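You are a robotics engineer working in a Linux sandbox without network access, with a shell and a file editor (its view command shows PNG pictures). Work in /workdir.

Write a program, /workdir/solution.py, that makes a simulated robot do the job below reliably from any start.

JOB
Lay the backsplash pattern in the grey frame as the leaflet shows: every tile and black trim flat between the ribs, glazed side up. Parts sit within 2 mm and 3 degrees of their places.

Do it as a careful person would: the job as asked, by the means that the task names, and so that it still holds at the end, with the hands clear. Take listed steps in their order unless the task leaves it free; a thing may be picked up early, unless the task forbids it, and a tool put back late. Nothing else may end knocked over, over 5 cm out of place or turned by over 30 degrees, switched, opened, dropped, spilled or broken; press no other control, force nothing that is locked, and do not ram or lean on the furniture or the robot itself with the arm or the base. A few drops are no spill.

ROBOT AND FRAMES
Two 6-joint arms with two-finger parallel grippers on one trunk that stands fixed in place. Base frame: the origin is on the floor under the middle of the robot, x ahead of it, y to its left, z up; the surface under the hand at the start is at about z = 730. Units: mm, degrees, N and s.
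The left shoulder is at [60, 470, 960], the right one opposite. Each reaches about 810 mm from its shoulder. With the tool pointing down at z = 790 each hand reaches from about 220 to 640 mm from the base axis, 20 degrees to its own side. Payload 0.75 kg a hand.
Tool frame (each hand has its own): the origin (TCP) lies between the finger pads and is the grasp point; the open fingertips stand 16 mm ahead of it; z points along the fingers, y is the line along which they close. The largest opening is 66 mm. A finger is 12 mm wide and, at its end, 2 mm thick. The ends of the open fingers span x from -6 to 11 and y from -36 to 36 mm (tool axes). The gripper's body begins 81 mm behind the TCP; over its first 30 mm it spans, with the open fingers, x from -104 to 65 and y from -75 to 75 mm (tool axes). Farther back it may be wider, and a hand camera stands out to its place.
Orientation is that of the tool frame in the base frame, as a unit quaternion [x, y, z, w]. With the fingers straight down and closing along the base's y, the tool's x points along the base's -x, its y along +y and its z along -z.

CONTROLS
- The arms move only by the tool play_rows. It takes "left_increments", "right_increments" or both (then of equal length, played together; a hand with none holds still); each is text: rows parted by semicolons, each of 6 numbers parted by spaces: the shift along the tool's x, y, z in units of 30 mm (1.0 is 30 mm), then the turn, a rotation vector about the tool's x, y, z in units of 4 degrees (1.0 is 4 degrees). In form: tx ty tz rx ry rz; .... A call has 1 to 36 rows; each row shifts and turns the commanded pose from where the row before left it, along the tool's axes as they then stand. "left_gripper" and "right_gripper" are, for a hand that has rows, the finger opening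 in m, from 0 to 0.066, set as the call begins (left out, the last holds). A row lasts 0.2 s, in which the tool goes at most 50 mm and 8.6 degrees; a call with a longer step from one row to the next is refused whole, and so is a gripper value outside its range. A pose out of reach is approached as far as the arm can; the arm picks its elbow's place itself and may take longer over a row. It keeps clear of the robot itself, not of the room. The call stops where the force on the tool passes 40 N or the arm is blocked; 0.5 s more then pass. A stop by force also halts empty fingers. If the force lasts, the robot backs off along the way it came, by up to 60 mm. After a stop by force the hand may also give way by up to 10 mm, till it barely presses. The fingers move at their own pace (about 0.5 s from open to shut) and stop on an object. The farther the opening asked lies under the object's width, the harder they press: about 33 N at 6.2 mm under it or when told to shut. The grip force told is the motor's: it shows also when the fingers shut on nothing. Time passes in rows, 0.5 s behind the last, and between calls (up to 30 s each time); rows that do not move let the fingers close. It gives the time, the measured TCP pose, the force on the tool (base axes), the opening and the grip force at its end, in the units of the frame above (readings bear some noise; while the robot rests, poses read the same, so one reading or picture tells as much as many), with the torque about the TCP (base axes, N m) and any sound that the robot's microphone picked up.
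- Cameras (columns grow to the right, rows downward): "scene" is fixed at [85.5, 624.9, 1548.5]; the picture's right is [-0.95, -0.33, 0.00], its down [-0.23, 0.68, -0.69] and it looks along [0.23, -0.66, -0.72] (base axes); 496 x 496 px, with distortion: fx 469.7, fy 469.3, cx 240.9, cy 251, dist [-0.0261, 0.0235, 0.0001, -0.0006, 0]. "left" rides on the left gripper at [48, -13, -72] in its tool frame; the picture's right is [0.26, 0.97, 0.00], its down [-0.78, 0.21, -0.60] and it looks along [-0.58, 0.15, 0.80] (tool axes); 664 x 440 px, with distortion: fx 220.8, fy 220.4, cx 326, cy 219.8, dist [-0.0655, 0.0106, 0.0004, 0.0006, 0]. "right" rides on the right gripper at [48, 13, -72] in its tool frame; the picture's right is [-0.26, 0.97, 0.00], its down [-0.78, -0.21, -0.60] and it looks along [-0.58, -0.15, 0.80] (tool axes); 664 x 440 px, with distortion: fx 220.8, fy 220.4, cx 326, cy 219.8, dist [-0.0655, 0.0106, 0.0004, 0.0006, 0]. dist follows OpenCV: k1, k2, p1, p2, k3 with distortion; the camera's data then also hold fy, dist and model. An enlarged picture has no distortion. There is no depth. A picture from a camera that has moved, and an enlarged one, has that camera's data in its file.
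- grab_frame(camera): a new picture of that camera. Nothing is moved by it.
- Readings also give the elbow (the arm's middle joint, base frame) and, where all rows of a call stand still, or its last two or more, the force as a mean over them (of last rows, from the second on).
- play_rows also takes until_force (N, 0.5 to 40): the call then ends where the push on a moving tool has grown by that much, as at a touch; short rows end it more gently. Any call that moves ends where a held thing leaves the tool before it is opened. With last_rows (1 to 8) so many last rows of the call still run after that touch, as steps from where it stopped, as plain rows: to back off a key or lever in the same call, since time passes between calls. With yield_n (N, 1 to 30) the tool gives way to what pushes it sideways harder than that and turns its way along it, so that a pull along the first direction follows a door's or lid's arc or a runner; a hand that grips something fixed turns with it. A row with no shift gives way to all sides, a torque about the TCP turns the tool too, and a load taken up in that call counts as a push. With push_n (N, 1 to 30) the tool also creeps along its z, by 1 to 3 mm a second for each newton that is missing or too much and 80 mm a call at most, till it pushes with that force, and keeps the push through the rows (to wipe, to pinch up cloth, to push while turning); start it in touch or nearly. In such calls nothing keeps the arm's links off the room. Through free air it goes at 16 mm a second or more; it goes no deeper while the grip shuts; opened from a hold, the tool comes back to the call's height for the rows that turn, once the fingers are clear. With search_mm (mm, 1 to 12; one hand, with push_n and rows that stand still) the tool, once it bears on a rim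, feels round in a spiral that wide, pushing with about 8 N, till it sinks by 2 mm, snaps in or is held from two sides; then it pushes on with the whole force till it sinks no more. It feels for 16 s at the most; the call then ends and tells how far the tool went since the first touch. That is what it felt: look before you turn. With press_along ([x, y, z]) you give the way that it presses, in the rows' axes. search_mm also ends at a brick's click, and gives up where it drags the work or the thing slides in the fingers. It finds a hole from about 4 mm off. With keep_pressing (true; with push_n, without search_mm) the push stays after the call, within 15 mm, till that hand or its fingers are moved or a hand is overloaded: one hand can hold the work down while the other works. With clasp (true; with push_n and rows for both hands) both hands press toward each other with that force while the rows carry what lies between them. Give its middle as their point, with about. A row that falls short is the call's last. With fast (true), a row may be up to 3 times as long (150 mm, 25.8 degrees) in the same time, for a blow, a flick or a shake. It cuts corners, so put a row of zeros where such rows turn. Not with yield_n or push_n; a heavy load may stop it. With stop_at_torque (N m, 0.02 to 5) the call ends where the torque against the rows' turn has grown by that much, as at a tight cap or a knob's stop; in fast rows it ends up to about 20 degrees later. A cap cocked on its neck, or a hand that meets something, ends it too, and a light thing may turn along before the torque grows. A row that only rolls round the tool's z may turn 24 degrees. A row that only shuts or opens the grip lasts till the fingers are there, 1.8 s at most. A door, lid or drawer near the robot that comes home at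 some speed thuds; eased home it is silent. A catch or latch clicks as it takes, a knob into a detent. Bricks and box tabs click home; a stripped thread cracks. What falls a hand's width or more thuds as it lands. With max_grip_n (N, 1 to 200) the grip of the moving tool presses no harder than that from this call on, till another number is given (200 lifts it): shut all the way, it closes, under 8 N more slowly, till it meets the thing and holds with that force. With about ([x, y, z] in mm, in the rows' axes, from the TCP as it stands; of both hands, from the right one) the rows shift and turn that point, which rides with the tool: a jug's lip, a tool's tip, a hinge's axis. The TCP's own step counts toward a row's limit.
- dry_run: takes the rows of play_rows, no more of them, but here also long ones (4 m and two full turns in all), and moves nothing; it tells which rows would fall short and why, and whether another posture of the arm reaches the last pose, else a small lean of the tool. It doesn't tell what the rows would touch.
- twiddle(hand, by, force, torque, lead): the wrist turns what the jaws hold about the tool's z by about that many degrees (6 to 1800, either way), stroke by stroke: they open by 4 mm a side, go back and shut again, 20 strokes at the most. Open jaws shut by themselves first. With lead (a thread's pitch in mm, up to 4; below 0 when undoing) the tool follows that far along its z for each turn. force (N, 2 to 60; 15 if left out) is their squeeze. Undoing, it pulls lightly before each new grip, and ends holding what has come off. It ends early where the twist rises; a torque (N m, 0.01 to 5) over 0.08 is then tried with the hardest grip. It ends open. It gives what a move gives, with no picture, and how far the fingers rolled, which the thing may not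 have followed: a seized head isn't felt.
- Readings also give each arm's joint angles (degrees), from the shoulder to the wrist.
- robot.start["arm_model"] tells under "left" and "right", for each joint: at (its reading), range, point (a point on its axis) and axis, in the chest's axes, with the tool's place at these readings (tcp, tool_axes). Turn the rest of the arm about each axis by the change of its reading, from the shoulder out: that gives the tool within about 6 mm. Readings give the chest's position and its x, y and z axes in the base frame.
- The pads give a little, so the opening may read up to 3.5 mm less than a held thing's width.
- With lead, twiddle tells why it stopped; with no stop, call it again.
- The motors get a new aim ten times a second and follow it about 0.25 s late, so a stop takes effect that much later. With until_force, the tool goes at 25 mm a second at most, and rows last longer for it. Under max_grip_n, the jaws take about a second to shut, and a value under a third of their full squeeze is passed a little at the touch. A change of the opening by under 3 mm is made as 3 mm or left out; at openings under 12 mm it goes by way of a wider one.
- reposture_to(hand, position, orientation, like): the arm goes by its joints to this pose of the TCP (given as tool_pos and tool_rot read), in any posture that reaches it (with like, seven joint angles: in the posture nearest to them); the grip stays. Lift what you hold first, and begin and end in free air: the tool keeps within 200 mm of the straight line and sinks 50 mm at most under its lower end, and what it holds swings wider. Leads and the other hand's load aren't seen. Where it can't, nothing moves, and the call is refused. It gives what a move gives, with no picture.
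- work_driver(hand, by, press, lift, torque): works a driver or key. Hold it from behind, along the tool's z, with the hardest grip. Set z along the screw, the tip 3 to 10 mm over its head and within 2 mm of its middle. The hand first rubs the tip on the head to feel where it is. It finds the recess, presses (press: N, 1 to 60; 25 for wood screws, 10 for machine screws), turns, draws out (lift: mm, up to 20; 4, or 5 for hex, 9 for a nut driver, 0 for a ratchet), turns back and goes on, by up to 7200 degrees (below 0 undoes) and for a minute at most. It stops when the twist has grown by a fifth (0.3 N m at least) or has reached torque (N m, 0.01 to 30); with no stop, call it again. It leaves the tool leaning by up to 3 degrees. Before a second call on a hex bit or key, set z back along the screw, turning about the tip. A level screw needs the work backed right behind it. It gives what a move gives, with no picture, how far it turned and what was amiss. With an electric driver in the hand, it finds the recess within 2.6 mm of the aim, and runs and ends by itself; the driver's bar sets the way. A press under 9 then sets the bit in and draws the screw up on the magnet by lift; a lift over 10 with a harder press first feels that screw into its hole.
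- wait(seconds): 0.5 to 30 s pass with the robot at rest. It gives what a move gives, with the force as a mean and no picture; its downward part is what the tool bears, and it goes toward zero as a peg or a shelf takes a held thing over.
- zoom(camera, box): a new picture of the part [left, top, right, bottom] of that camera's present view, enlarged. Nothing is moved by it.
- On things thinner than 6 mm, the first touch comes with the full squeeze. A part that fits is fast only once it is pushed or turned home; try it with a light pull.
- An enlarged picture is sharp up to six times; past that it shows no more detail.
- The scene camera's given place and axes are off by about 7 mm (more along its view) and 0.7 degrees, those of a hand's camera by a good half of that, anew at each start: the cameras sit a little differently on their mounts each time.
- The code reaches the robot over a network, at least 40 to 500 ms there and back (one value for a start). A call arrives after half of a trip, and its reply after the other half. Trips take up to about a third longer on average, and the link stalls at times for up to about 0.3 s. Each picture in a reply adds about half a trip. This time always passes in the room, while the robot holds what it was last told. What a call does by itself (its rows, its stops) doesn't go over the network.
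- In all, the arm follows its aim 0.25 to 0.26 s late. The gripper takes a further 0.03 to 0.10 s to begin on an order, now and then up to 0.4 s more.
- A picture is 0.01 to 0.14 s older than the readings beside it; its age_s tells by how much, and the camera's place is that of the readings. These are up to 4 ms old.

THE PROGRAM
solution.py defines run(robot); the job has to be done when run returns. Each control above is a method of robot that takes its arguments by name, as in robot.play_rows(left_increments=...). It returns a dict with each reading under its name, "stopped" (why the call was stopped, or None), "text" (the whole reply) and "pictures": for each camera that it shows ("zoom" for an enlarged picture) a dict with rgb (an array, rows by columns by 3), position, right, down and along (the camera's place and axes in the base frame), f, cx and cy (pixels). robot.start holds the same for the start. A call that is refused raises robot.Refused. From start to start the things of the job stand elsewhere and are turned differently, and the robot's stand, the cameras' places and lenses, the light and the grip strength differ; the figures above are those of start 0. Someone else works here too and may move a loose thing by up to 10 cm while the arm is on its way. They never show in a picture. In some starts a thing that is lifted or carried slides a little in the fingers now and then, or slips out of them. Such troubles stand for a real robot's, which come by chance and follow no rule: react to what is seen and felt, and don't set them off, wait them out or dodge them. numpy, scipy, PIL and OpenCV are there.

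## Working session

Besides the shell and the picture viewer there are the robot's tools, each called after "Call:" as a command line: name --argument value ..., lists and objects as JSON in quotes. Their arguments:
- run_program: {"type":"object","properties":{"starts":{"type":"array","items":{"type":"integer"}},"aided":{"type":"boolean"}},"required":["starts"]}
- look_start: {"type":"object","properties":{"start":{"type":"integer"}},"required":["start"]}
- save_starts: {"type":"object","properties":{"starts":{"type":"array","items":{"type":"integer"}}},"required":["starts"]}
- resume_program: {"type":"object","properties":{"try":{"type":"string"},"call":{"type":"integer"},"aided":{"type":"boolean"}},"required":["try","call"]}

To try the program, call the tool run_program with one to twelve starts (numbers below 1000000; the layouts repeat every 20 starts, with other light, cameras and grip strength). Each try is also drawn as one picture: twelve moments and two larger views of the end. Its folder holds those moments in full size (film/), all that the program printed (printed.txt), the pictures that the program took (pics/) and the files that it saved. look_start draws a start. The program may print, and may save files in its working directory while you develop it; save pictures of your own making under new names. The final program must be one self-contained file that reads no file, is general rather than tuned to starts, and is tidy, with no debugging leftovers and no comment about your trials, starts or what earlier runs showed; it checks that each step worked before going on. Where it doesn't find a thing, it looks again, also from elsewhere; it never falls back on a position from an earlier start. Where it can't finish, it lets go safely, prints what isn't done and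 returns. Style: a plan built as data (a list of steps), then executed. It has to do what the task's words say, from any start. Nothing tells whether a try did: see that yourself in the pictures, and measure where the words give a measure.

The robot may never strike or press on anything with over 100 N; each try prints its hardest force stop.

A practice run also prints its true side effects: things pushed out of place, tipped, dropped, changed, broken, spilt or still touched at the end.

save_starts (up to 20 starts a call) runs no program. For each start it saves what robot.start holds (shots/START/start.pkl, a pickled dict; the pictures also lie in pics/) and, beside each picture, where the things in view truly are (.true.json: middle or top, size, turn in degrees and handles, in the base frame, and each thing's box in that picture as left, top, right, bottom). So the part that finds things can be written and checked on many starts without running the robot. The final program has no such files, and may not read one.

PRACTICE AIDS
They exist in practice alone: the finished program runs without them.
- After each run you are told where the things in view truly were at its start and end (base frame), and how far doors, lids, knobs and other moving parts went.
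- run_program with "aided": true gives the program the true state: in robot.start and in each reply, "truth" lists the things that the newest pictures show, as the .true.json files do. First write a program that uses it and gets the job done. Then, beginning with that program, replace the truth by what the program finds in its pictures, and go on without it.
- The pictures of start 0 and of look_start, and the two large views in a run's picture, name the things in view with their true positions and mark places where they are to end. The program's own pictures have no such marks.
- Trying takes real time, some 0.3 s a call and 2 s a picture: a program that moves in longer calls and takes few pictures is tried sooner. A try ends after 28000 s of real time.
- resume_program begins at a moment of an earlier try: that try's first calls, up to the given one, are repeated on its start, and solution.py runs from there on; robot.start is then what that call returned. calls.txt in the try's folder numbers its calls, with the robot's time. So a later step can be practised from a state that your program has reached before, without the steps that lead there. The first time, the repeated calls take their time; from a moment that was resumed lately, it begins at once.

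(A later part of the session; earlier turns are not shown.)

```bash
cd /workdir/dev; ls -la . src; cat mk.sh; cat dbg.py; cat src/00_head.py src/10_geom.py src/15_job.py
```

```text
.:
total 125732
drwxr-xr-x 3 agent agent      4096 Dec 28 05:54 .
drwxr-xr-x 8 agent agent      4096 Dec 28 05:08 ..
-rw-r--r-- 1 agent agent       909 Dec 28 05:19 a1.py
-rw-r--r-- 1 agent agent      1812 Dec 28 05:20 a2.py
-rw-r--r-- 1 agent agent      1140 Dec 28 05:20 a3.py
-rw-r--r-- 1 agent agent      1666 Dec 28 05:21 a4.py
-rw-r--r-- 1 agent agent      1373 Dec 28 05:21 a5.py
-rw-r--r-- 1 agent agent       619 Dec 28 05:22 a6.py
-rw-r--r-- 1 agent agent      1256 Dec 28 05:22 a7.py
-rw-r--r-- 1 agent agent       292 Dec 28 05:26 a8.py
-rw-r--r-- 1 agent agent      1089 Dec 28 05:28 a9.py
-rw-r--r-- 1 agent agent      1209 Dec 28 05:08 base0.py
-rw-r--r-- 1 agent agent      1773 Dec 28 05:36 c1.py
-rw-r--r-- 1 agent agent      2715 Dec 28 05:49 core.py
-rw-r--r-- 1 agent agent      1290 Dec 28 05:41 dbg.py
-rw-r--r-- 1 agent agent       359 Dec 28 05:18 dl.py
-rw-r--r-- 1 agent agent      1214 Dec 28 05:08 e1.py
-rw-r--r-- 1 agent agent      1835 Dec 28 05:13 e2.py
-rw-r--r-- 1 agent agent      1897 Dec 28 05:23 e3.py
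-rw-r--r-- 1 agent agent       848 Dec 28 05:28 e4.py
-rw-r--r-- 1 agent agent      3542 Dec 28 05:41 e5.py
-rw-r--r-- 1 agent agent 128584368 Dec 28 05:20 fit5.pkl
-rw-r--r-- 1 agent agent       946 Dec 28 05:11 k1.py
-rw-r--r-- 1 agent agent      1115 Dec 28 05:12 kin0.py
-rw-r--r-- 1 agent agent      2324 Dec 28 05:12 lib0.py
-rwxr-xr-x 1 agent agent       184 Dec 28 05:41 mk.sh
-rw-r--r-- 1 agent agent       728 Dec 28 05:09 mont.py
drwxr-xr-x 2 agent agent      4096 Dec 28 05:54 src
-rw-r--r-- 1 agent agent       732 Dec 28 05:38 t1.py
-rw-r--r-- 1 agent agent      1632 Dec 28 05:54 t10.py
-rw-r--r-- 1 agent agent       825 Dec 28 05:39 t2.py
-rw-r--r-- 1 agent agent       643 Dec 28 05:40 t3.py
-rw-r--r-- 1 agent agent       305 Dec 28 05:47 t4.py
-rw-r--r-- 1 agent agent       696 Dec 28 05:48 t5.py
-rw-r--r-- 1 agent agent       235 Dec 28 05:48 t6.py
-rw-r--r-- 1 agent agent      1619 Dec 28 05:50 t7.py
-rw-r--r-- 1 agent agent       371 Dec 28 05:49 t8.py
-rw-r--r-- 1 agent agent       699 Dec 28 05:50 t9.py
-rw-r--r-- 1 agent agent      4907 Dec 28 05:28 vis0.py

src:
total 72
drwxr-xr-x 2 agent agent  4096 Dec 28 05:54 .
drwxr-xr-x 3 agent agent  4096 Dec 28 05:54 ..
-rw-r--r-- 1 agent agent   421 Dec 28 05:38 00_head.py
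-rw-r--r-- 1 agent agent  2022 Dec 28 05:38 10_geom.py
-rw-r--r-- 1 agent agent  2489 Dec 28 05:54 15_job.py
-rw-r--r-- 1 agent agent  8015 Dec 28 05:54 20_arm.py
-rw-r--r-- 1 agent agent 11063 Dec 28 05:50 30_view.py
-rw-r--r-- 1 agent agent  4677 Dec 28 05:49 40_world.py
-rw-r--r-- 1 agent agent  6134 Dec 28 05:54 45_parts.py
-rw-r--r-- 1 agent agent 10516 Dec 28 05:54 50_plan.py
-rw-r--r-- 1 agent agent  2628 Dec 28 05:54 60_job.py
#!/bin/sh
# dev build: sources + harness + experiment
cd /workdir/dev; cat src/[0-9]*.py dbg.py "$@" > ../solution.py; python3 -c "import ast;ast.parse(open('../solution.py').read())"

# ---- development harness (not part of the final program)
import pickle as _pk, time as _tm, traceback as _tb, copy as _cp
np.set_printoptions(precision=2,suppress=True,linewidth=200)
class Logged:
    def __init__(s,robot,n0=0):
        s._r=robot;s.start=robot.start;s.Refused=robot.Refused;s.log=[('start',{},s._strip(robot.start),0)];s.n=n0;s.last=robot.start
    def _strip(s,r):
        r=dict(r)
        if r.get('pictures'): r['pictures']={k:{a:b for a,b in p.items() if a!='rgb'} for k,p in r['pictures'].items()}
        return r
    def __getattr__(s,name):
        if name.startswith('_'): raise AttributeError(name)
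        def f(**kw):
            t=_tm.time();s.n+=1;r=getattr(s._r,name)(**kw);s.log.append((name,dict(kw),s._strip(r),_tm.time()-t))
            if 'left_tool_pos' in r: s.last=r
            if r.get('stopped'): print('   [stopped]',r['stopped'])
            return r
        return f
    def __reduce__(s): return (dict,())
NOTES=[]
def note(robot,tag,**kw): NOTES.append(dict(n=robot.n,tag=tag,**_cp.deepcopy(kw)))
def run(robot):
    r=Logged(robot);t=_tm.time()
    try: main(r)
    except Exception: print(_tb.format_exc())
    print('calls',r.n,'real s',round(_tm.time()-t),'robot s',r.last['time_s'])
    _pk.dump((r.log,NOTES),open('log.pkl','wb'))
"""Lays the leaflet's backsplash pattern in the grey frame, with two arms and their hand cameras.

Units are mm and degrees. Poses are 4 x 4 matrices, in the base frame unless their name says otherwise.
"""
import itertools
from dataclasses import dataclass, field

import cv2
import numpy as np
from numpy.linalg import inv, norm
from scipy.ndimage import gaussian_filter1d
from scipy.spatial.transform import Rotation


# ---------------------------------------------------------------- geometry

def motion(x=0.0, y=0.0, z=0.0, rx=0.0, ry=0.0, rz=0.0):
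    """The pose with this shift and this rotation vector."""
    pose = np.eye(4)
    pose[:3, :3] = cv2.Rodrigues(np.radians([rx, ry, rz]))[0]
    pose[:3, 3] = x, y, z
    return pose


def twist(pose):
    """The shift and the rotation vector of a pose."""
    return np.r_[pose[:3, 3], Rotation.from_matrix(pose[:3, :3]).as_rotvec(degrees=True)]


def apply(pose, points):
    return np.asarray(points, float) @ pose[:3, :3].T + pose[:3, 3]


def shifted(pose, shift):
    result = pose.copy()
    result[:3, 3] += shift
    return result


def raised(pose, height):
    return shifted(pose, (0, 0, height))


def wrap(angle, period=360):
    return (angle + period / 2) % period - period / 2


def heading(pose):
    return np.degrees(np.arctan2(pose[1, 0], pose[0, 0]))


def tilt(pose):
    return np.degrees(np.arccos(min(1.0, abs(pose[2, 2]))))


def spread(*deviations):
    """A covariance with these standard deviations."""
    return np.diag(np.square(np.array(deviations, float)))


def box_corners(xs, ys, zs):
    return np.array(list(itertools.product(xs, ys, zs)), float)


def sample_lines(lines, step, margin):
    """Evenly spaced points on line segments, and the segments' directions there."""
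    points, directions = [], []
    for start, end in np.array(lines, float):
        length = norm(end - start)
        along = (end - start) / length
        for distance in np.linspace(margin, length - margin, max(2, int((length - 2 * margin) / step) + 1)):
            points.append(start + along * distance)
            directions.append(along)
    return np.array(points), np.array(directions)


def rectangle(length, width, z=0.0):
    """The sides of a centred rectangle, anticlockwise from above."""
    corners = [(sx * length / 2, sy * width / 2, z) for sx, sy in ((1, -1), (1, 1), (-1, 1), (-1, -1))]
    return list(zip(corners, corners[1:] + corners[:1]))


# ---------------------------------------------------------------- the job

BOARD_Z, FLOOR_Z = 742.0, 754.0
RIB_HEIGHT, GRID = 5.0, 48.0
FRAME_SIZE, OUTER_RIBS = (242.0, 338.0), (226.0, 322.0)
SIZES = {"square": (45.0, 45.0, 12.0), "long": (93.0, 45.0, 12.0),
         "short trim": (189.0, 14.0, 22.0), "long trim": (319.0, 14.0, 22.0)}
# The glazes' colours against the frame's grey, and the limits that tell them apart. The limits are logarithms:
# of red over blue, of green over both, and of the lightness.
GLAZES = {"blue": ((0.6, 0.85, 1.3), ((-9, -0.38), (-0.3, 0.12), (-9, 9))),
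          "green": ((0.7, 1.05, 0.8), ((-0.6, 0.25), (0.16, 9), (-9, 9))),
          "yellow": ((1.65, 1.4, 0.6), ((0.5, 9), (0.16, 9), (-9, 9))),
          "white": ((1.6, 1.6, 1.6), ((-0.3, 0.19), (-0.12, 0.12), (0.12, 9))),
          "black": ((0.4, 0.4, 0.43), ((-0.4, 0.2), (-0.15, 0.13), (-9, -0.5)))}


@dataclass(frozen=True)
class Place:
    """Where a part belongs: its middle and heading in the frame (x away from the robot, y to its left)."""
    name: str
    colour: str
    shape: str
    x: float
    y: float
    yaw: float = 0.0

    @property
    def pose(self):
        return motion(self.x, self.y, SIZES[self.shape][2], rz=self.yaw)


def tile_place(colour, rows, columns):
    """Rows count from the frame's far side, columns from its left."""
    shape = "square" if len(rows) == len(columns) else "long"
    return Place(f"{colour} {shape} tile at row {rows[0] + 1}, column {columns[0] + 1}", colour, shape,
                 (1.5 - np.mean(rows)) * GRID, (2.5 - np.mean(columns)) * GRID, 90.0 * (len(columns) - 1))


# The leaflet's steps. Within a step the order leaves every tile one free side for a finger.
LEAFLET = [
    [tile_place(colour, (0,), (column,))
     for column, colour in enumerate(("blue", "white", "blue", "blue", "white", "blue"))],
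    [tile_place("green", (1, 2), (2,)), tile_place("white", (1,), (0, 1)), tile_place("yellow", (2,), (1,)),
     tile_place("green", (2, 3), (0,)), tile_place("white", (3,), (1, 2))],
    [tile_place("white", (1,), (3, 4)), tile_place("green", (2, 3), (3,)), tile_place("yellow", (2,), (4,)),
     tile_place("green", (1, 2), (5,)), tile_place("white", (3,), (4, 5))],
    [Place("left trim", "black", "short trim", 0.0, 152.5), Place("right trim", "black", "short trim", 0.0, -152.5),
     Place("far trim", "black", "long trim", 104.5, 0.0, 90.0),
     Place("near trim", "black", "long trim", -104.5, 0.0, 90.0)],
]
```

```bash
cd /workdir/dev; cat src/20_arm.py src/30_view.py
```

```text
# ---------------------------------------------------------------- the arms

SIDES = {"left": 1, "right": -1}
ELBOW_OFFSET, UPPER_ARM, FOREARM, HAND = 59.55, 300.0, 300.0, 199.7
DOWN = np.diag([-1.0, 1.0, -1.0, 1.0])
FULL_OPENING = 66.0
# How far the command leads each joint (friction and sag), turning backward and forward.
JOINT_LEAD = np.array([[-0.15, -1.6, -0.3, -0.1, -0.5, -0.35], [0.15, 0.35, 0.5, 0.4, 0.1, 0.35]])


def shoulder(side):
    return np.array([60.0, 470.0 * SIDES[side], 960.0])


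def forward(side, joints):
    """The tool's pose at these joint angles."""
    waist, lift, elbow, roll, bend, spin = joints
    return (motion(*shoulder(side), rz=waist) @ motion(ry=lift) @ motion(ELBOW_OFFSET, 0, UPPER_ARM, ry=elbow)
            @ motion(z=FOREARM, rz=roll) @ motion(ry=bend) @ motion(rz=spin) @ motion(z=HAND))


def inverse(side, pose):
    """The joint angles for a tool pose; out of reach they give a stretched arm."""
    wrist = pose[:3, 3] - HAND * pose[:3, 2] - shoulder(side)
    upper, crank = np.hypot(ELBOW_OFFSET, UPPER_ARM), np.arctan2(ELBOW_OFFSET, UPPER_ARM)
    fold = np.arccos(np.clip((wrist @ wrist - upper ** 2 - FOREARM ** 2) / (2 * upper * FOREARM), -1, 1))
    lift = (np.arctan2(norm(wrist[:2]), wrist[2]) - crank
            - np.arctan2(FOREARM * np.sin(fold), upper + FOREARM * np.cos(fold)))
    waist, lift, elbow = np.degrees([np.arctan2(wrist[1], wrist[0]), lift, crank + fold])
    rest = (motion(rz=waist) @ motion(ry=lift + elbow))[:3, :3].T @ pose[:3, :3]
    return np.r_[waist, lift, elbow, np.degrees([np.arctan2(rest[1, 2], rest[0, 2]), np.arccos(min(1.0, rest[2, 2])),
                                                 np.arctan2(rest[2, 1], -rest[2, 0])])]


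def tool_pose(position, yaw=0.0, lean=0.0):
    """The tool pointing down, turned by yaw, with the wrist leaning toward the camera's side."""
    return motion(*position, rz=yaw) @ DOWN @ motion(ry=-lean)


def reading(reply, side):
    pose = motion(*reply[side + "_tool_pos"])
    pose[:3, :3] = Rotation.from_quat(reply[side + "_tool_rot"]).as_matrix()
    return pose


class Arm:
    """One arm. It takes true poses and allows for the joints' offsets, sag and friction."""

    def __init__(self, robot, side):
        self.robot, self.side = robot, side
        self.offsets = np.zeros(6)
        self.mount_error = np.zeros(6)
        self.grey = None
        self.leads = JOINT_LEAD.copy()
        self.turning = np.zeros(6, int)
        self.command = reading(robot.start, side)
        self.read(robot.start)

    def read(self, reply):
        self.joints = inverse(self.side, reading(reply, self.side))
        self.opening = reply[self.side + "_opening"]

    @property
    def pose(self):
        return forward(self.side, self.joints + self.offsets)

    @property
    def lead(self):
        return inverse(self.side, self.command) - self.joints

    def joints_for(self, pose):
        return inverse(self.side, pose) - self.offsets

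    def wrist_room(self, pose):
        """How many degrees the wrist is bent beyond the straight line where it would flip over."""
        roll, bend = self.joints_for(pose)[3:5]
        return bend * (np.cos(np.radians(roll)) + 0.7 * abs(np.sin(np.radians(roll)))) - 12

    def reaches(self, pose, margin=0.0):
        _, lift, elbow, _, bend, spin = self.joints_for(pose)
        return (lift < 69.5 - margin and 18 + 3 * margin < elbow < 165 and bend < 122 - margin and abs(spin) < 165
                and self.wrist_room(pose) > 0)

    def line(self, start, goal, step):
        """Poses on a straight line. The hand turns the way that keeps its wrist off the stop, and does not flip it."""
        def chart(pose):
            axis = np.cross(pose[:3, 2], (0, 0, 1))
            lean = axis / max(norm(axis), 1e-9) * tilt(pose)
            yaw, bearing = heading(motion(0, 0, 0, *-lean) @ pose @ DOWN), inverse(self.side, pose)[0]
            return np.r_[pose[:3, 3], bearing + wrap(yaw - bearing), apply(motion(rz=-yaw), lean)[:2]]

        first, last = chart(start), chart(goal)
        count = int(max(norm((last - first)[:3]) / step, norm((last - first)[3:]) / 6.5)) + 1
        poses = [motion(*point[:3], rz=point[3]) @ motion(rx=point[4], ry=point[5]) @ DOWN
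                 for point in np.linspace(first, last, count + 1)[1:]]
        for pose in poses[:-1]:
            upright = -min(0.0, self.wrist_room(pose))
            sideways = motion(rz=inverse(self.side, pose)[0])[:3, 1]
            pose[:3, :3] = motion(0, 0, 0, *sideways * upright)[:3, :3] @ pose[:3, :3]
            pose[2, 3] += 0.7 * upright
        return poses

    def play(self, commands, opening=None, **options):
        """Sends the command through these poses (as the motors read them); returns why it stopped, if it did."""
        rows = []
        for command in commands:
            whole = twist(inv(self.command) @ command)
            count = int(max(norm(whole[:3]) / 48, norm(whole[3:]) / 8.4)) + 1
            for left in range(count, 0, -1):
                step = twist(inv(self.command) @ command) / left
                self.command = self.command @ motion(*step)
                rows.append(" ".join(f"{value:.5f}" for value in step / (30, 30, 30, 4, 4, 4)))
        if opening is not None:
            options[self.side + "_gripper"] = float(np.clip(opening, 0, FULL_OPENING)) / 1000
        for first in range(0, len(rows), 36):
            options[self.side + "_increments"] = ";".join(rows[first:first + 36])
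            reply = self.robot.play_rows(**options)
            self.read(reply)
            if reply["stopped"]:
                self.command = forward(self.side, self.joints + self.leads.mean(0))
                return reply["stopped"]
        return None

    def move(self, *waypoints, step=32.0, free=True, **options):
        """Moves through true poses. In free air it also learns how far each joint trails."""
        start, joints, lead, commands = self.pose, self.joints, self.lead, []
        for goal in waypoints:
            for pose in self.line(start, goal, step):
                change = self.joints_for(pose) - joints
                moving = np.abs(change) > 0.03
                self.turning = np.where(moving, change > 0, self.turning)
                lead = np.where(moving, self.leads[self.turning, range(6)], lead)
                joints = np.where(moving, joints + change, joints)
                commands.append(forward(self.side, joints + lead))
            start = goal
        moved = np.abs(joints - self.joints) > 0.03
        stopped = self.play(commands, **options)
        if free and not stopped:
            known = self.leads[self.turning, range(6)]
            self.leads[self.turning, range(6)] += 0.6 * moved * np.clip(self.lead - known, -1, 1)
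        return stopped

    def settle(self, goal, tolerance, tries=4, **options):
        """Moves until the fingertips are within the tolerance (level, vertical, angle) of the goal."""
        for _ in range(tries):
            if self.is_at(goal, tolerance):
                return True
            self.move(goal, **options)
        return self.is_at(goal, tolerance)

    def is_at(self, goal, tolerance):
        miss = apply(goal, TIP) - apply(self.pose, TIP)
        angle = norm(twist(inv(self.pose) @ goal)[3:])
        return bool(np.all(np.array([norm(miss[:2]), abs(miss[2]), angle]) <= tolerance))

    def reposture(self, goal):
        """Goes to a pose by the joints, after which the command is known exactly."""
        joints = self.joints_for(goal)
        self.command = forward(self.side, joints)
        self.read(self.robot.reposture_to(
            hand=self.side, position=self.command[:3, 3].tolist(),
            orientation=Rotation.from_matrix(self.command[:3, :3]).as_quat().tolist(),
            like=np.insert(joints * ((-1, 1, 1, -1, 1, -1) if self.side == "left" else 1), 2, 0).tolist()))

    def grip(self, opening, **options):
        return self.play([self.command], opening, **options)


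# ---------------------------------------------------------------- pictures

# A finger, in the tool frame, with y counted from its pad: the tip's corners and the edges that start there.
TIP_NEAR, TIP_OUTER, TIP_FAR = np.array([[7.79, 0, 17.39], [7.67, 1.58, 17.78], [-2.06, -0.15, 17.04]])
EDGE_OUTER, EDGE_FAR = np.array([[0.195, 0.442, -1], [-0.368, 0.102, -1]])
TIP = np.array([2.9, 0.0, 17.3])
FINGER_BULK = [
    np.array([TIP_NEAR, TIP_OUTER, TIP_FAR, TIP_OUTER + 66 * EDGE_OUTER, TIP_FAR + 75 * EDGE_FAR, (20, 5, -49)]),
    np.array([(x, y, z) for x, z in ((21, -41), (27, -46), (30, -53), (30, -80), (-20, -80), (-20, -52))
              for y in (4, 28)] + [(30, 45, -80), (-33, 45, -80)], float)]


def camera_mount(side):
    """The hand camera's nominal pose in the tool frame."""
    sign = SIDES[side]
    along, right = np.array([-0.5767, 0.1525 * sign, 0.8026]), np.array([0.2556 * sign, 0.9668, 0.0])
    return axes_pose((48.3, -12.8 * sign, -72.2), right, np.cross(along, right), along)


def axes_pose(position, *axes):
    pose = motion(*position)
    pose[:3, :3] = Rotation.from_matrix(np.transpose(axes)).as_matrix()
    return pose


def on_finger(points, sign, opening):
    return (np.asarray(points) + (0, opening / 2, 0)) * (1, sign, 1)


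def colour_planes(shades):
    red, green, blue = np.moveaxis(shades, -1, 0)
    return np.stack([red - blue, green - (red + blue) / 2, (red + green + blue) / 3], -1)


class View:
    """A hand camera's picture, freed of distortion, with the arm's state at that moment."""

    def __init__(self, arm, picture):
        self.arm, self.opening = arm, arm.opening
        given = axes_pose(picture["position"], picture["right"], picture["down"], picture["along"])
        self.joints = inverse(arm.side, given @ inv(camera_mount(arm.side)))
        self.focal, self.centre = picture["f"], np.array([picture["cx"], picture["cy"]])
        rgb = picture["rgb"].astype(np.float32)
        self.outside = np.ones(rgb.shape[:2], np.uint8)
        self.outside[3:-3, 3:-3] = 0
        if "dist" in picture:
            lens = np.array([[self.focal, 0, self.centre[0]], [0, picture["fy"], self.centre[1]], [0, 0, 1]])
            self.centre = self.centre + 30
            ideal = np.array([[self.focal, 0, self.centre[0]], [0, self.focal, self.centre[1]], [0, 0, 1]])
            maps = cv2.initUndistortRectifyMap(lens, np.array(picture["dist"]), None, ideal,
                                               (rgb.shape[1] + 60, rgb.shape[0] + 60), cv2.CV_32FC1)
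            rgb = cv2.remap(rgb, *maps, cv2.INTER_CUBIC, borderMode=cv2.BORDER_REPLICATE).clip(0, 255)
            self.outside = cv2.remap(self.outside, *maps, cv2.INTER_NEAREST, borderValue=1)
        self.rgb = rgb
        self.shades = np.log(rgb + 5)
        self.light = self.shades.mean(2)
        self.glazes = {}

    @property
    def from_tool(self):
        return inv(camera_mount(self.arm.side)) @ motion(*self.arm.mount_error)

    @property
    def from_base(self):
        return self.from_tool @ inv(forward(self.arm.side, self.joints + self.arm.offsets))

    def project(self, points):
        return points[..., :2] / np.maximum(points[..., 2:], 1.0) * self.focal + self.centre

    def at(self, image, pixels):
        rows = np.clip(pixels[..., 1] + 0.5, 0, image.shape[0] - 1).astype(int)
        return image[rows, np.clip(pixels[..., 0] + 0.5, 0, image.shape[1] - 1).astype(int)]

    def glaze(self, colour):
        """The colours with this glaze's shading played down, and a fourth plane: how like the glaze each pixel is."""
        if colour not in self.glazes:
            tint, limits = map(np.array, GLAZES[colour])
            planes = colour_planes(blurred(self.shades, 0.8) - np.log(self.arm.grey + 5))
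            inside = (np.minimum(planes - limits[:, 0], limits[:, 1] - planes) / (0.1, 0.06, 0.15)).min(2)
            shading = tint * self.arm.grey / norm(tint * self.arm.grey)
            colours = self.rgb - 0.7 * (self.rgb @ shading)[..., None] * shading
            self.glazes[colour] = np.dstack([colours, np.clip(0.5 + inside / 2, 0, 1)]).astype(np.float32)
        return self.glazes[colour]

    def covered(self, solids=(), margin=2):
        """The pixels that show the fingers or one of these convex solids (corners in the camera's frame)."""
        fingers = [apply(self.from_tool, on_finger(bulk, sign, self.opening))
                   for bulk in FINGER_BULK for sign in (1, -1)]
        mask = np.zeros_like(self.outside)
        for corners in fingers + list(solids):
            front, back = corners[corners[:, 2] > 5], corners[corners[:, 2] <= 5]
            cuts = [a + (b - a) * (a[2] - 5) / (a[2] - b[2]) for a in front for b in back]
            if len(front):
                outline = cv2.convexHull(np.round(self.project(np.array([*front, *cuts]))).astype(np.int32))
                cv2.fillConvexPoly(mask, outline, 1)
        mask[int(self.centre[1] + 0.7 * self.focal):] = 1
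        return (cv2.dilate(mask, np.ones((2 * margin + 1,) * 2, np.uint8)) | self.outside) > 0

    def profiles(self, image, pixels, normals, reach):
        """The image along each normal, in half pixels, averaged a little along the edge."""
        across = np.arange(-2 * reach, 2 * reach + 1)[:, None, None] / 2
        along = np.array([-1.5, 0, 1.5])[:, None]
        grid = pixels[:, None, None] + across * normals[:, None, None] + along * (normals[:, None, None, ::-1] * (-1, 1))
        grid = grid.astype(np.float32).reshape(len(pixels), -1, 2)
        values = cv2.remap(image, grid, None, cv2.INTER_CUBIC, borderMode=cv2.BORDER_REPLICATE)
        return values.reshape(len(pixels), -1, 3, *image.shape[2:]).mean(2)


@dataclass
class Edges:
    """Points on a model's edges, and how such an edge shows in a picture."""
    points: np.ndarray
    directions: np.ndarray
    image: np.ndarray
    response: callable
    hidden: np.ndarray

    def find(self, view, pose, reach):
        """The visible points' count, and for those found: the points, their pixels and the edges' normals."""
        seen = apply(pose, self.points)
        pixels = view.project(seen)
        tangents = view.project(apply(pose, self.points + 0.1 * self.directions)) - pixels
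        normals = tangents[:, ::-1] * (-1, 1) / (norm(tangents, axis=1)[:, None] + 1e-12)
        visible = (seen[:, 2] > 15) & (norm(seen, axis=1) < 2.3 * view.focal) & ~view.at(self.hidden, pixels)
        points, pixels, normals = self.points[visible], pixels[visible], normals[visible]
        if not len(points):
            return 0, points, pixels, normals
        strength = self.response(view.profiles(self.image, pixels, normals, reach + 3))[:, 6:-6]
        best = np.clip(strength.argmax(1), 1, strength.shape[1] - 2)
        before, peak, after = (strength[np.arange(len(best)), best + k] for k in (-1, 0, 1))
        offset = (best + 0.5 * (before - after) / np.minimum(before - 2 * peak + after, -1e-9)) / 2 - reach
        found = (peak > 1) & (peak >= before) & (peak >= after)
        return len(points), points[found], (pixels + offset[:, None] * normals)[found], normals[found]


def ridge_response(profiles):
    return -gaussian_filter1d(profiles - profiles.mean(1, keepdims=True), 1.6, axis=1, order=2) * 170


def falling_response(level):
    """The response to a drop by about this much, going outward."""
    return lambda profiles: -gaussian_filter1d(profiles, 1.6, axis=1, order=1) * 6 / level


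@dataclass
class Fit:
    """A model's pose in the camera's frame, what the picture tells about it, and how many edge points agree."""
    pose: np.ndarray
    information: np.ndarray
    agreeing: int
    visible: int

    @property
    def support(self):
        return self.agreeing / max(self.visible, 1)


def fit_edges(view, pose, prior, edge_sets, reaches, expected=None):
    """Adjusts a model's pose to its edges. The prior is a covariance about the expected pose, in the model's frame."""
    expected = pose if expected is None else expected
    stiffness = inv(prior)
    for reach in reaches:
        counts, *marks = zip(*(edges.find(view, pose, reach) for edges in edge_sets))
        points, pixels, normals = map(np.vstack, marks)
        for _ in range(4):
            seen = apply(pose, points)
            misses = ((view.project(seen) - pixels) * normals).sum(1)
            slopes = np.c_[normals, -(normals * seen[:, :2]).sum(1) / seen[:, 2]] * (view.focal / seen[:, 2:])
            slopes = slopes @ pose[:3, :3]
            jacobian = np.c_[slopes, np.radians(np.cross(points, slopes))]
            weighted = jacobian.T * (2 / (1 + (6 * misses / reach) ** 2))
            information = weighted @ jacobian
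            pull = weighted @ misses + stiffness @ twist(inv(expected) @ pose)
            pose = pose @ motion(*-np.linalg.solve(information + stiffness, pull))
    return Fit(pose, information, int((np.abs(misses) < 0.3 * reaches[-1]).sum()), sum(counts))


def search(view, pose, prior, stages, seed=0, count=1500):
    """Random search, ever narrower, for the pose that puts each stage's weighted points on its image's high values."""
    random, root, best = np.random.default_rng(seed), np.linalg.cholesky(prior), np.zeros((1, 6))
    for width, terms in stages:
        trials = best[random.integers(len(best), size=count)] + random.normal(size=(count, 6)) @ root.T * width
        turns = Rotation.from_rotvec(trials[:, 3:], degrees=True).as_matrix()
        scores = 0
        for image, points, weights in terms:
            placed = points @ turns.transpose(0, 2, 1) + trials[:, None, :3]
            scores = scores + (view.at(image, view.project(apply(pose, placed))) * weights).sum(1)
        best = trials[np.argsort(-scores)[:20]]
    return pose @ motion(*best[0])


def blurred(image, sigma):
    return cv2.GaussianBlur(image.astype(np.float32), (0, 0), sigma)


def locate_fingers(view):
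    """The tool frame as the camera truly sees it, from the outlines of the dark fingers."""
    outline = [TIP_OUTER + 28 * EDGE_OUTER, TIP_OUTER, TIP_NEAR, TIP_FAR, TIP_FAR + 30 * EDGE_FAR]
    lines = []
    for sign in (1, -1):
        corners = on_finger(outline, sign, view.opening)[::sign]
        lines += zip(corners, corners[1:])
    points, directions = sample_lines(lines, 1.0, 0.6)
    outward = np.cross(directions, apply(inv(view.from_tool), np.zeros(3)) - points)
    outward /= norm(outward, axis=1)[:, None]
    dark = -np.tanh(3 * (view.light - np.log(90.0))) * (1 - view.outside)
    pairs, weights = np.vstack([points - outward, points + outward])[::3], np.repeat([1, -1], len(points))[::3]
    scale = view.focal / 220
    stages = [(width, [(blurred(dark, blur * scale), pairs, weights)]) for width, blur in ((1, 3), (0.4, 2), (0.15, 1))]
    prior = spread(5, 4, 5, 0.4, 0.4, 0.4)
    nominal = inv(camera_mount(view.arm.side))
    edges = Edges(points, directions, -view.rgb.mean(2), falling_response(20), view.outside > 0)
    return fit_edges(view, search(view, nominal, prior, stages), prior, [edges], (6, 4, 3, 3), nominal)
```

```bash
cd /workdir/dev; cat src/40_world.py src/45_parts.py
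```

```text
# ---------------------------------------------------------------- the frame and the parts

def rib_lines():
    """The ribs' crests in the frame, in pieces one grid step long, and the four outer ribs."""
    pieces = set()
    for place in itertools.chain(*LEAFLET[:3]):
        length, width, _ = SIZES[place.shape]
        for start, end in rectangle(length + 3, width + 3):
            ends = apply(place.pose, np.linspace(start, end, 1 + round(norm(np.subtract(end, start)) / GRID)))
            ends = [(round(x), round(y), RIB_HEIGHT) for x, y, _ in ends]
            pieces.update(tuple(sorted(pair)) for pair in zip(ends, ends[1:]))
    return sorted(pieces) + rectangle(*OUTER_RIBS, RIB_HEIGHT)


RIB_POINTS, RIB_DIRECTIONS = sample_lines(rib_lines(), 4.0, 3.0)


def rough_frame(view, pose, prior, hidden, seed):
    """Finds the frame roughly: bluer than the board round it, and with dark grooves along its ribs."""
    warmth = colour_planes(view.shades)[..., 0]
    cool, warm = np.percentile(warmth[~hidden], (8, 60))
    coolness = np.tanh(((cool + warm) / 2 - warmth) * 8) * ~hidden
    inner, outer = (sample_lines(rectangle(FRAME_SIZE[0] + grow, FRAME_SIZE[1] + grow, z), 16, 4)[0]
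                    for grow, z in ((-14, 0), (24, BOARD_Z - FLOOR_Z)))
    groove_points = RIB_POINTS[::3] - (0, 0, 3)
    middle = groove_points[::4]
    rim = (np.vstack([inner, middle, outer]), np.repeat([0.02, 0.01, -0.03], [len(inner), len(middle), len(outer)]))
    near_fingers = cv2.dilate(hidden.astype(np.uint8), np.ones((7, 7), np.uint8)) > 0
    stages = []
    for width, blur, share in ((1, 4, 0.3), (0.5, 4, 0.5), (0.25, 3, 1), (0.12, 2, 1), (0.06, 1.5, 1), (0.03, 1.2, 1)):
        grooves = np.clip(blurred(view.light, 2.5 * blur) - blurred(view.light, blur), -0.04, 0.04) * ~near_fingers
        stages.append((width, [(blurred(coolness, blur), *rim), (grooves, groove_points, share)]))
    return search(view, pose, prior, stages, seed)


class Calibration:
    """A Kalman filter over the frame's pose and both arms' joint offsets and camera mounts."""

    def __init__(self, arms):
        self.arms = arms
        self.frame_state = np.array([480.0, 20.0, FLOOR_Z, 0.0])
        self.covariance = spread(70, 70, 2, 5, *([2.0] * 6 + [0.3] * 6) * 2)

    @property
    def frame(self):
        return motion(*self.frame_state[:3], rz=self.frame_state[3])

    def adjust(self, change):
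        self.frame_state += change[:4]
        for arm, part in zip(self.arms.values(), change[4:].reshape(2, 12)):
            arm.offsets += part[:6]
            arm.mount_error += part[6:]

    def loosen(self, shift, turn):
        """Allows that the frame has moved by about this much."""
        self.covariance[:4, :4] += spread(shift, shift, 0, turn)

    def predict(self, view):
        """The frame's pose in the camera, and its derivative by the filter's state."""
        pose, columns = view.from_base @ self.frame, []
        for change in np.eye(len(self.covariance)) * 0.01:
            self.adjust(change)
            columns.append(twist(inv(pose) @ view.from_base @ self.frame) / 0.01)
            self.adjust(-change)
        return pose, np.transpose(columns)

    def expect(self, view):
        pose, slopes = self.predict(view)
        return pose, slopes @ self.covariance @ slopes.T + spread(0.5, 0.5, 0.5, 0.1, 0.1, 0.1)

    def update(self, view, fit):
        noise = inv(fit.information + 1e-4 * np.eye(6)) * 4 + spread(0.3, 0.3, 0.3, 0.07, 0.07, 0.07)
        total = np.zeros(len(self.covariance))
        for _ in range(3):
            pose, slopes = self.predict(view)
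            gain = self.covariance @ slopes.T @ inv(slopes @ self.covariance @ slopes.T + noise)
            change = gain @ (twist(inv(pose) @ fit.pose) + slopes @ total) - total
            self.adjust(change)
            total += change
        self.covariance -= gain @ slopes @ self.covariance
        self.covariance = (self.covariance + self.covariance.T) / 2 + spread(0, 0, 0, 0, *([0.02] * 6 + [0] * 6) * 2)


def fit_frame(view, pose, prior, hidden, more_edges=()):
    """Fits the ribs; where the frame's place is uncertain, it is searched for first."""
    edge_sets = [Edges(RIB_POINTS, RIB_DIRECTIONS, view.light, ridge_response, hidden), *more_edges]
    fits = [fit_edges(view, pose, prior, edge_sets, (6, 4, 3, 2, 2))]
    wider = prior + spread(3, 3, 2, 0.5, 0.5, 0.7)
    for seed in range(4):
        if fits[-1].support > 0.75:
            break
        start = rough_frame(view, pose, wider, hidden, seed)
        fits.append(fit_edges(view, start, wider, edge_sets, (4, 3, 2, 2), pose))
    return max(fits, key=lambda fit: fit.agreeing)


@dataclass(eq=False)
class Part:
    """A tile or trim. Its pose has the origin in the middle of the glazed face and x along the long side."""
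    colour: str
    shape: str
    pose: np.ndarray
    place: Place = None

    @property
    def size(self):
        return np.array(SIZES[self.shape])

    @property
    def is_trim(self):
        return "trim" in self.shape

    @property
    def turns(self):
        """The turns after which it looks the same."""
        return (0, 90, 180, 270) if self.shape == "square" else (0, 180)

    def contains(self, points, grow=0.0):
        inside = apply(inv(self.pose), points) + (0, 0, self.size[2] / 2)
        return np.all(np.abs(inside) < self.size / 2 + grow, axis=-1)

    def blocks(self, eye, points):
        """Which of the points it hides from the eye."""
        start, ends = (apply(inv(self.pose), p) + (0, 0, self.size[2] / 2) for p in (eye, points))
        half = self.size / 2 + 0.4
        crossings = (np.array([-half, half])[:, None] - start) / (ends - start + 1e-9)
        return crossings.min(0).max(1) < np.minimum(crossings.max(0).min(1), 1.0)

    def corners(self, grow=0.0):
        length, width = self.size[:2] / 2 + grow
        return box_corners((-length, length), (-width, width), (0, -self.size[2]))


GLAZE_DEPTH, GLAZE_RADIUS, GLAZE_INSET = 2.7, 1.5, 0.1


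def glaze_outline(part, eye):
    """Points on the outline of the rounded glaze as seen from this point, and the outline's directions."""
    points, directions = sample_lines(rectangle(*part.size[:2]), 2.0, 2.5)
    outward, up = np.cross(directions, (0, 0, 1)), np.array([0.0, 0.0, 1.0])
    centres = points - GLAZE_RADIUS * (outward + up)
    across = np.cross(directions, eye - centres)
    across /= norm(across, axis=1)[:, None]
    facing = (((eye - points) * outward).sum(1) > 0)[:, None]
    return np.where(facing, points - GLAZE_DEPTH * up - GLAZE_INSET * outward,
                    centres + GLAZE_RADIUS * across), directions


def glaze_response(profiles):
    """A change of colour with the glaze just inside it and, preferably, none outside."""
    change = norm(gaussian_filter1d(profiles[..., :3], 1.6, axis=1, order=1), axis=2)
    inside = np.max([np.roll(profiles[..., 3], k, axis=1) for k in (3, 4, 5, 6)], 0)
    outside = np.min([np.roll(profiles[..., 3], -k, axis=1) for k in (3, 4, 5, 6)], 0)
    return change * inside * (1 - 0.8 * outside) / 0.8


def part_edges(view, part, pose, hidden, others=(), into=np.eye(4)):
    """The outline of a part at about this pose in the camera, as edges of a model in which it has the pose into."""
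    points, directions = glaze_outline(part, inv(pose)[:3, 3])
    camera = inv(view.from_base)
    in_base, shown = apply(camera @ pose, points), np.ones(len(points), bool)
    for other in others:
        if other is not part:
            shown &= ~other.blocks(camera[:3, 3], in_base)
    return Edges(apply(into, points[shown]), directions[shown] @ into[:3, :3].T, view.glaze(part.colour),
                 glaze_response, hidden)


def fit_part(view, part, pose, prior, others=()):
    """The part's pose in the camera, from a guess with this covariance."""
    hidden, eye = view.covered(), inv(pose)[:3, 3]
    points, directions = (values[::2] for values in glaze_outline(part, eye))
    outward = np.cross(directions, eye - points) * 2.5 / view.focal
    glaze = (view.glaze(part.colour)[..., 3] - 0.5) * ~hidden
    rim = np.vstack([points - outward, points + outward]), np.repeat([1.0, -0.8], len(points))
    stages = [(width, [(blurred(glaze, blur), *rim)]) for width, blur in ((1, 5), (0.5, 3), (0.25, 2), (0.1, 1.5))]
    fits = []
    for start, first_reaches in ((pose, (5, 4)), (search(view, pose, prior, stages, count=400), (10, 6))):
        for reaches in (first_reaches, (4, 3, 2)):
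            fit = fit_edges(view, start, prior, [part_edges(view, part, start, hidden, others)], reaches, pose)
            start = fit.pose
        fits.append(fit)
    return max(fits, key=lambda fit: fit.agreeing)


def find_parts(view, frame, laid):
    """The loose parts that lie wholly in this picture."""
    camera, parts = inv(view.from_base), []
    hidden = view.covered()
    fringe = cv2.dilate(hidden.astype(np.uint8), np.ones((5, 5), np.uint8)) > 0
    for colour in GLAZES:
        known = view.covered([apply(view.from_base @ part.pose, part.corners()) for part in laid if part.colour == colour])
        mask = ((view.glaze(colour)[..., 3] > 0.5) & ~known).astype(np.uint8)
        mask = cv2.morphologyEx(mask, cv2.MORPH_OPEN, np.ones((3, 3), np.uint8))
        for contour in cv2.findContours(mask, cv2.RETR_LIST, cv2.CHAIN_APPROX_NONE)[0]:
            pixels = contour[:, 0].astype(float)
            rays = np.c_[(pixels - view.centre) / view.focal, np.ones(len(pixels))] @ camera[:3, :3].T
            if len(pixels) < 40 or view.at(fringe, pixels).any() or rays[:, 2].max() > -0.4:
                continue
            for shape, size in SIZES.items():
                if ("trim" in shape) != (colour == "black"):
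                    continue
                for base in (BOARD_Z, frame[2, 3] + RIB_HEIGHT + 2):
                    spots = camera[:2, 3] + rays[:, :2] * (base + size[2] - camera[2, 3]) / rays[:, 2:]
                    middle, sides, yaw = cv2.minAreaRect(spots.astype(np.float32))
                    on_frame = np.all(np.abs(apply(inv(frame), (*middle, base))[:2]) < np.divide(FRAME_SIZE, 2))
                    if not on_frame:
                        break
                if sides[0] < sides[1]:
                    sides, yaw = sides[::-1], yaw + 90
                if np.all(np.abs(np.subtract(sides, size[:2])) < 6 + 0.14 * np.array(size[:2])):
                    part = Part(colour, shape, motion(*middle, base + size[2], rz=yaw))
                    prior = spread(5, 5, 4, 4, 4, 3) if on_frame else spread(4, 4, 0.5, 0.3, 0.3, 3)
                    fit = fit_part(view, part, view.from_base @ part.pose, prior)
                    part.pose = camera @ fit.pose
                    if fit.support > 0.5:
                        parts.append(part)
    return parts
```

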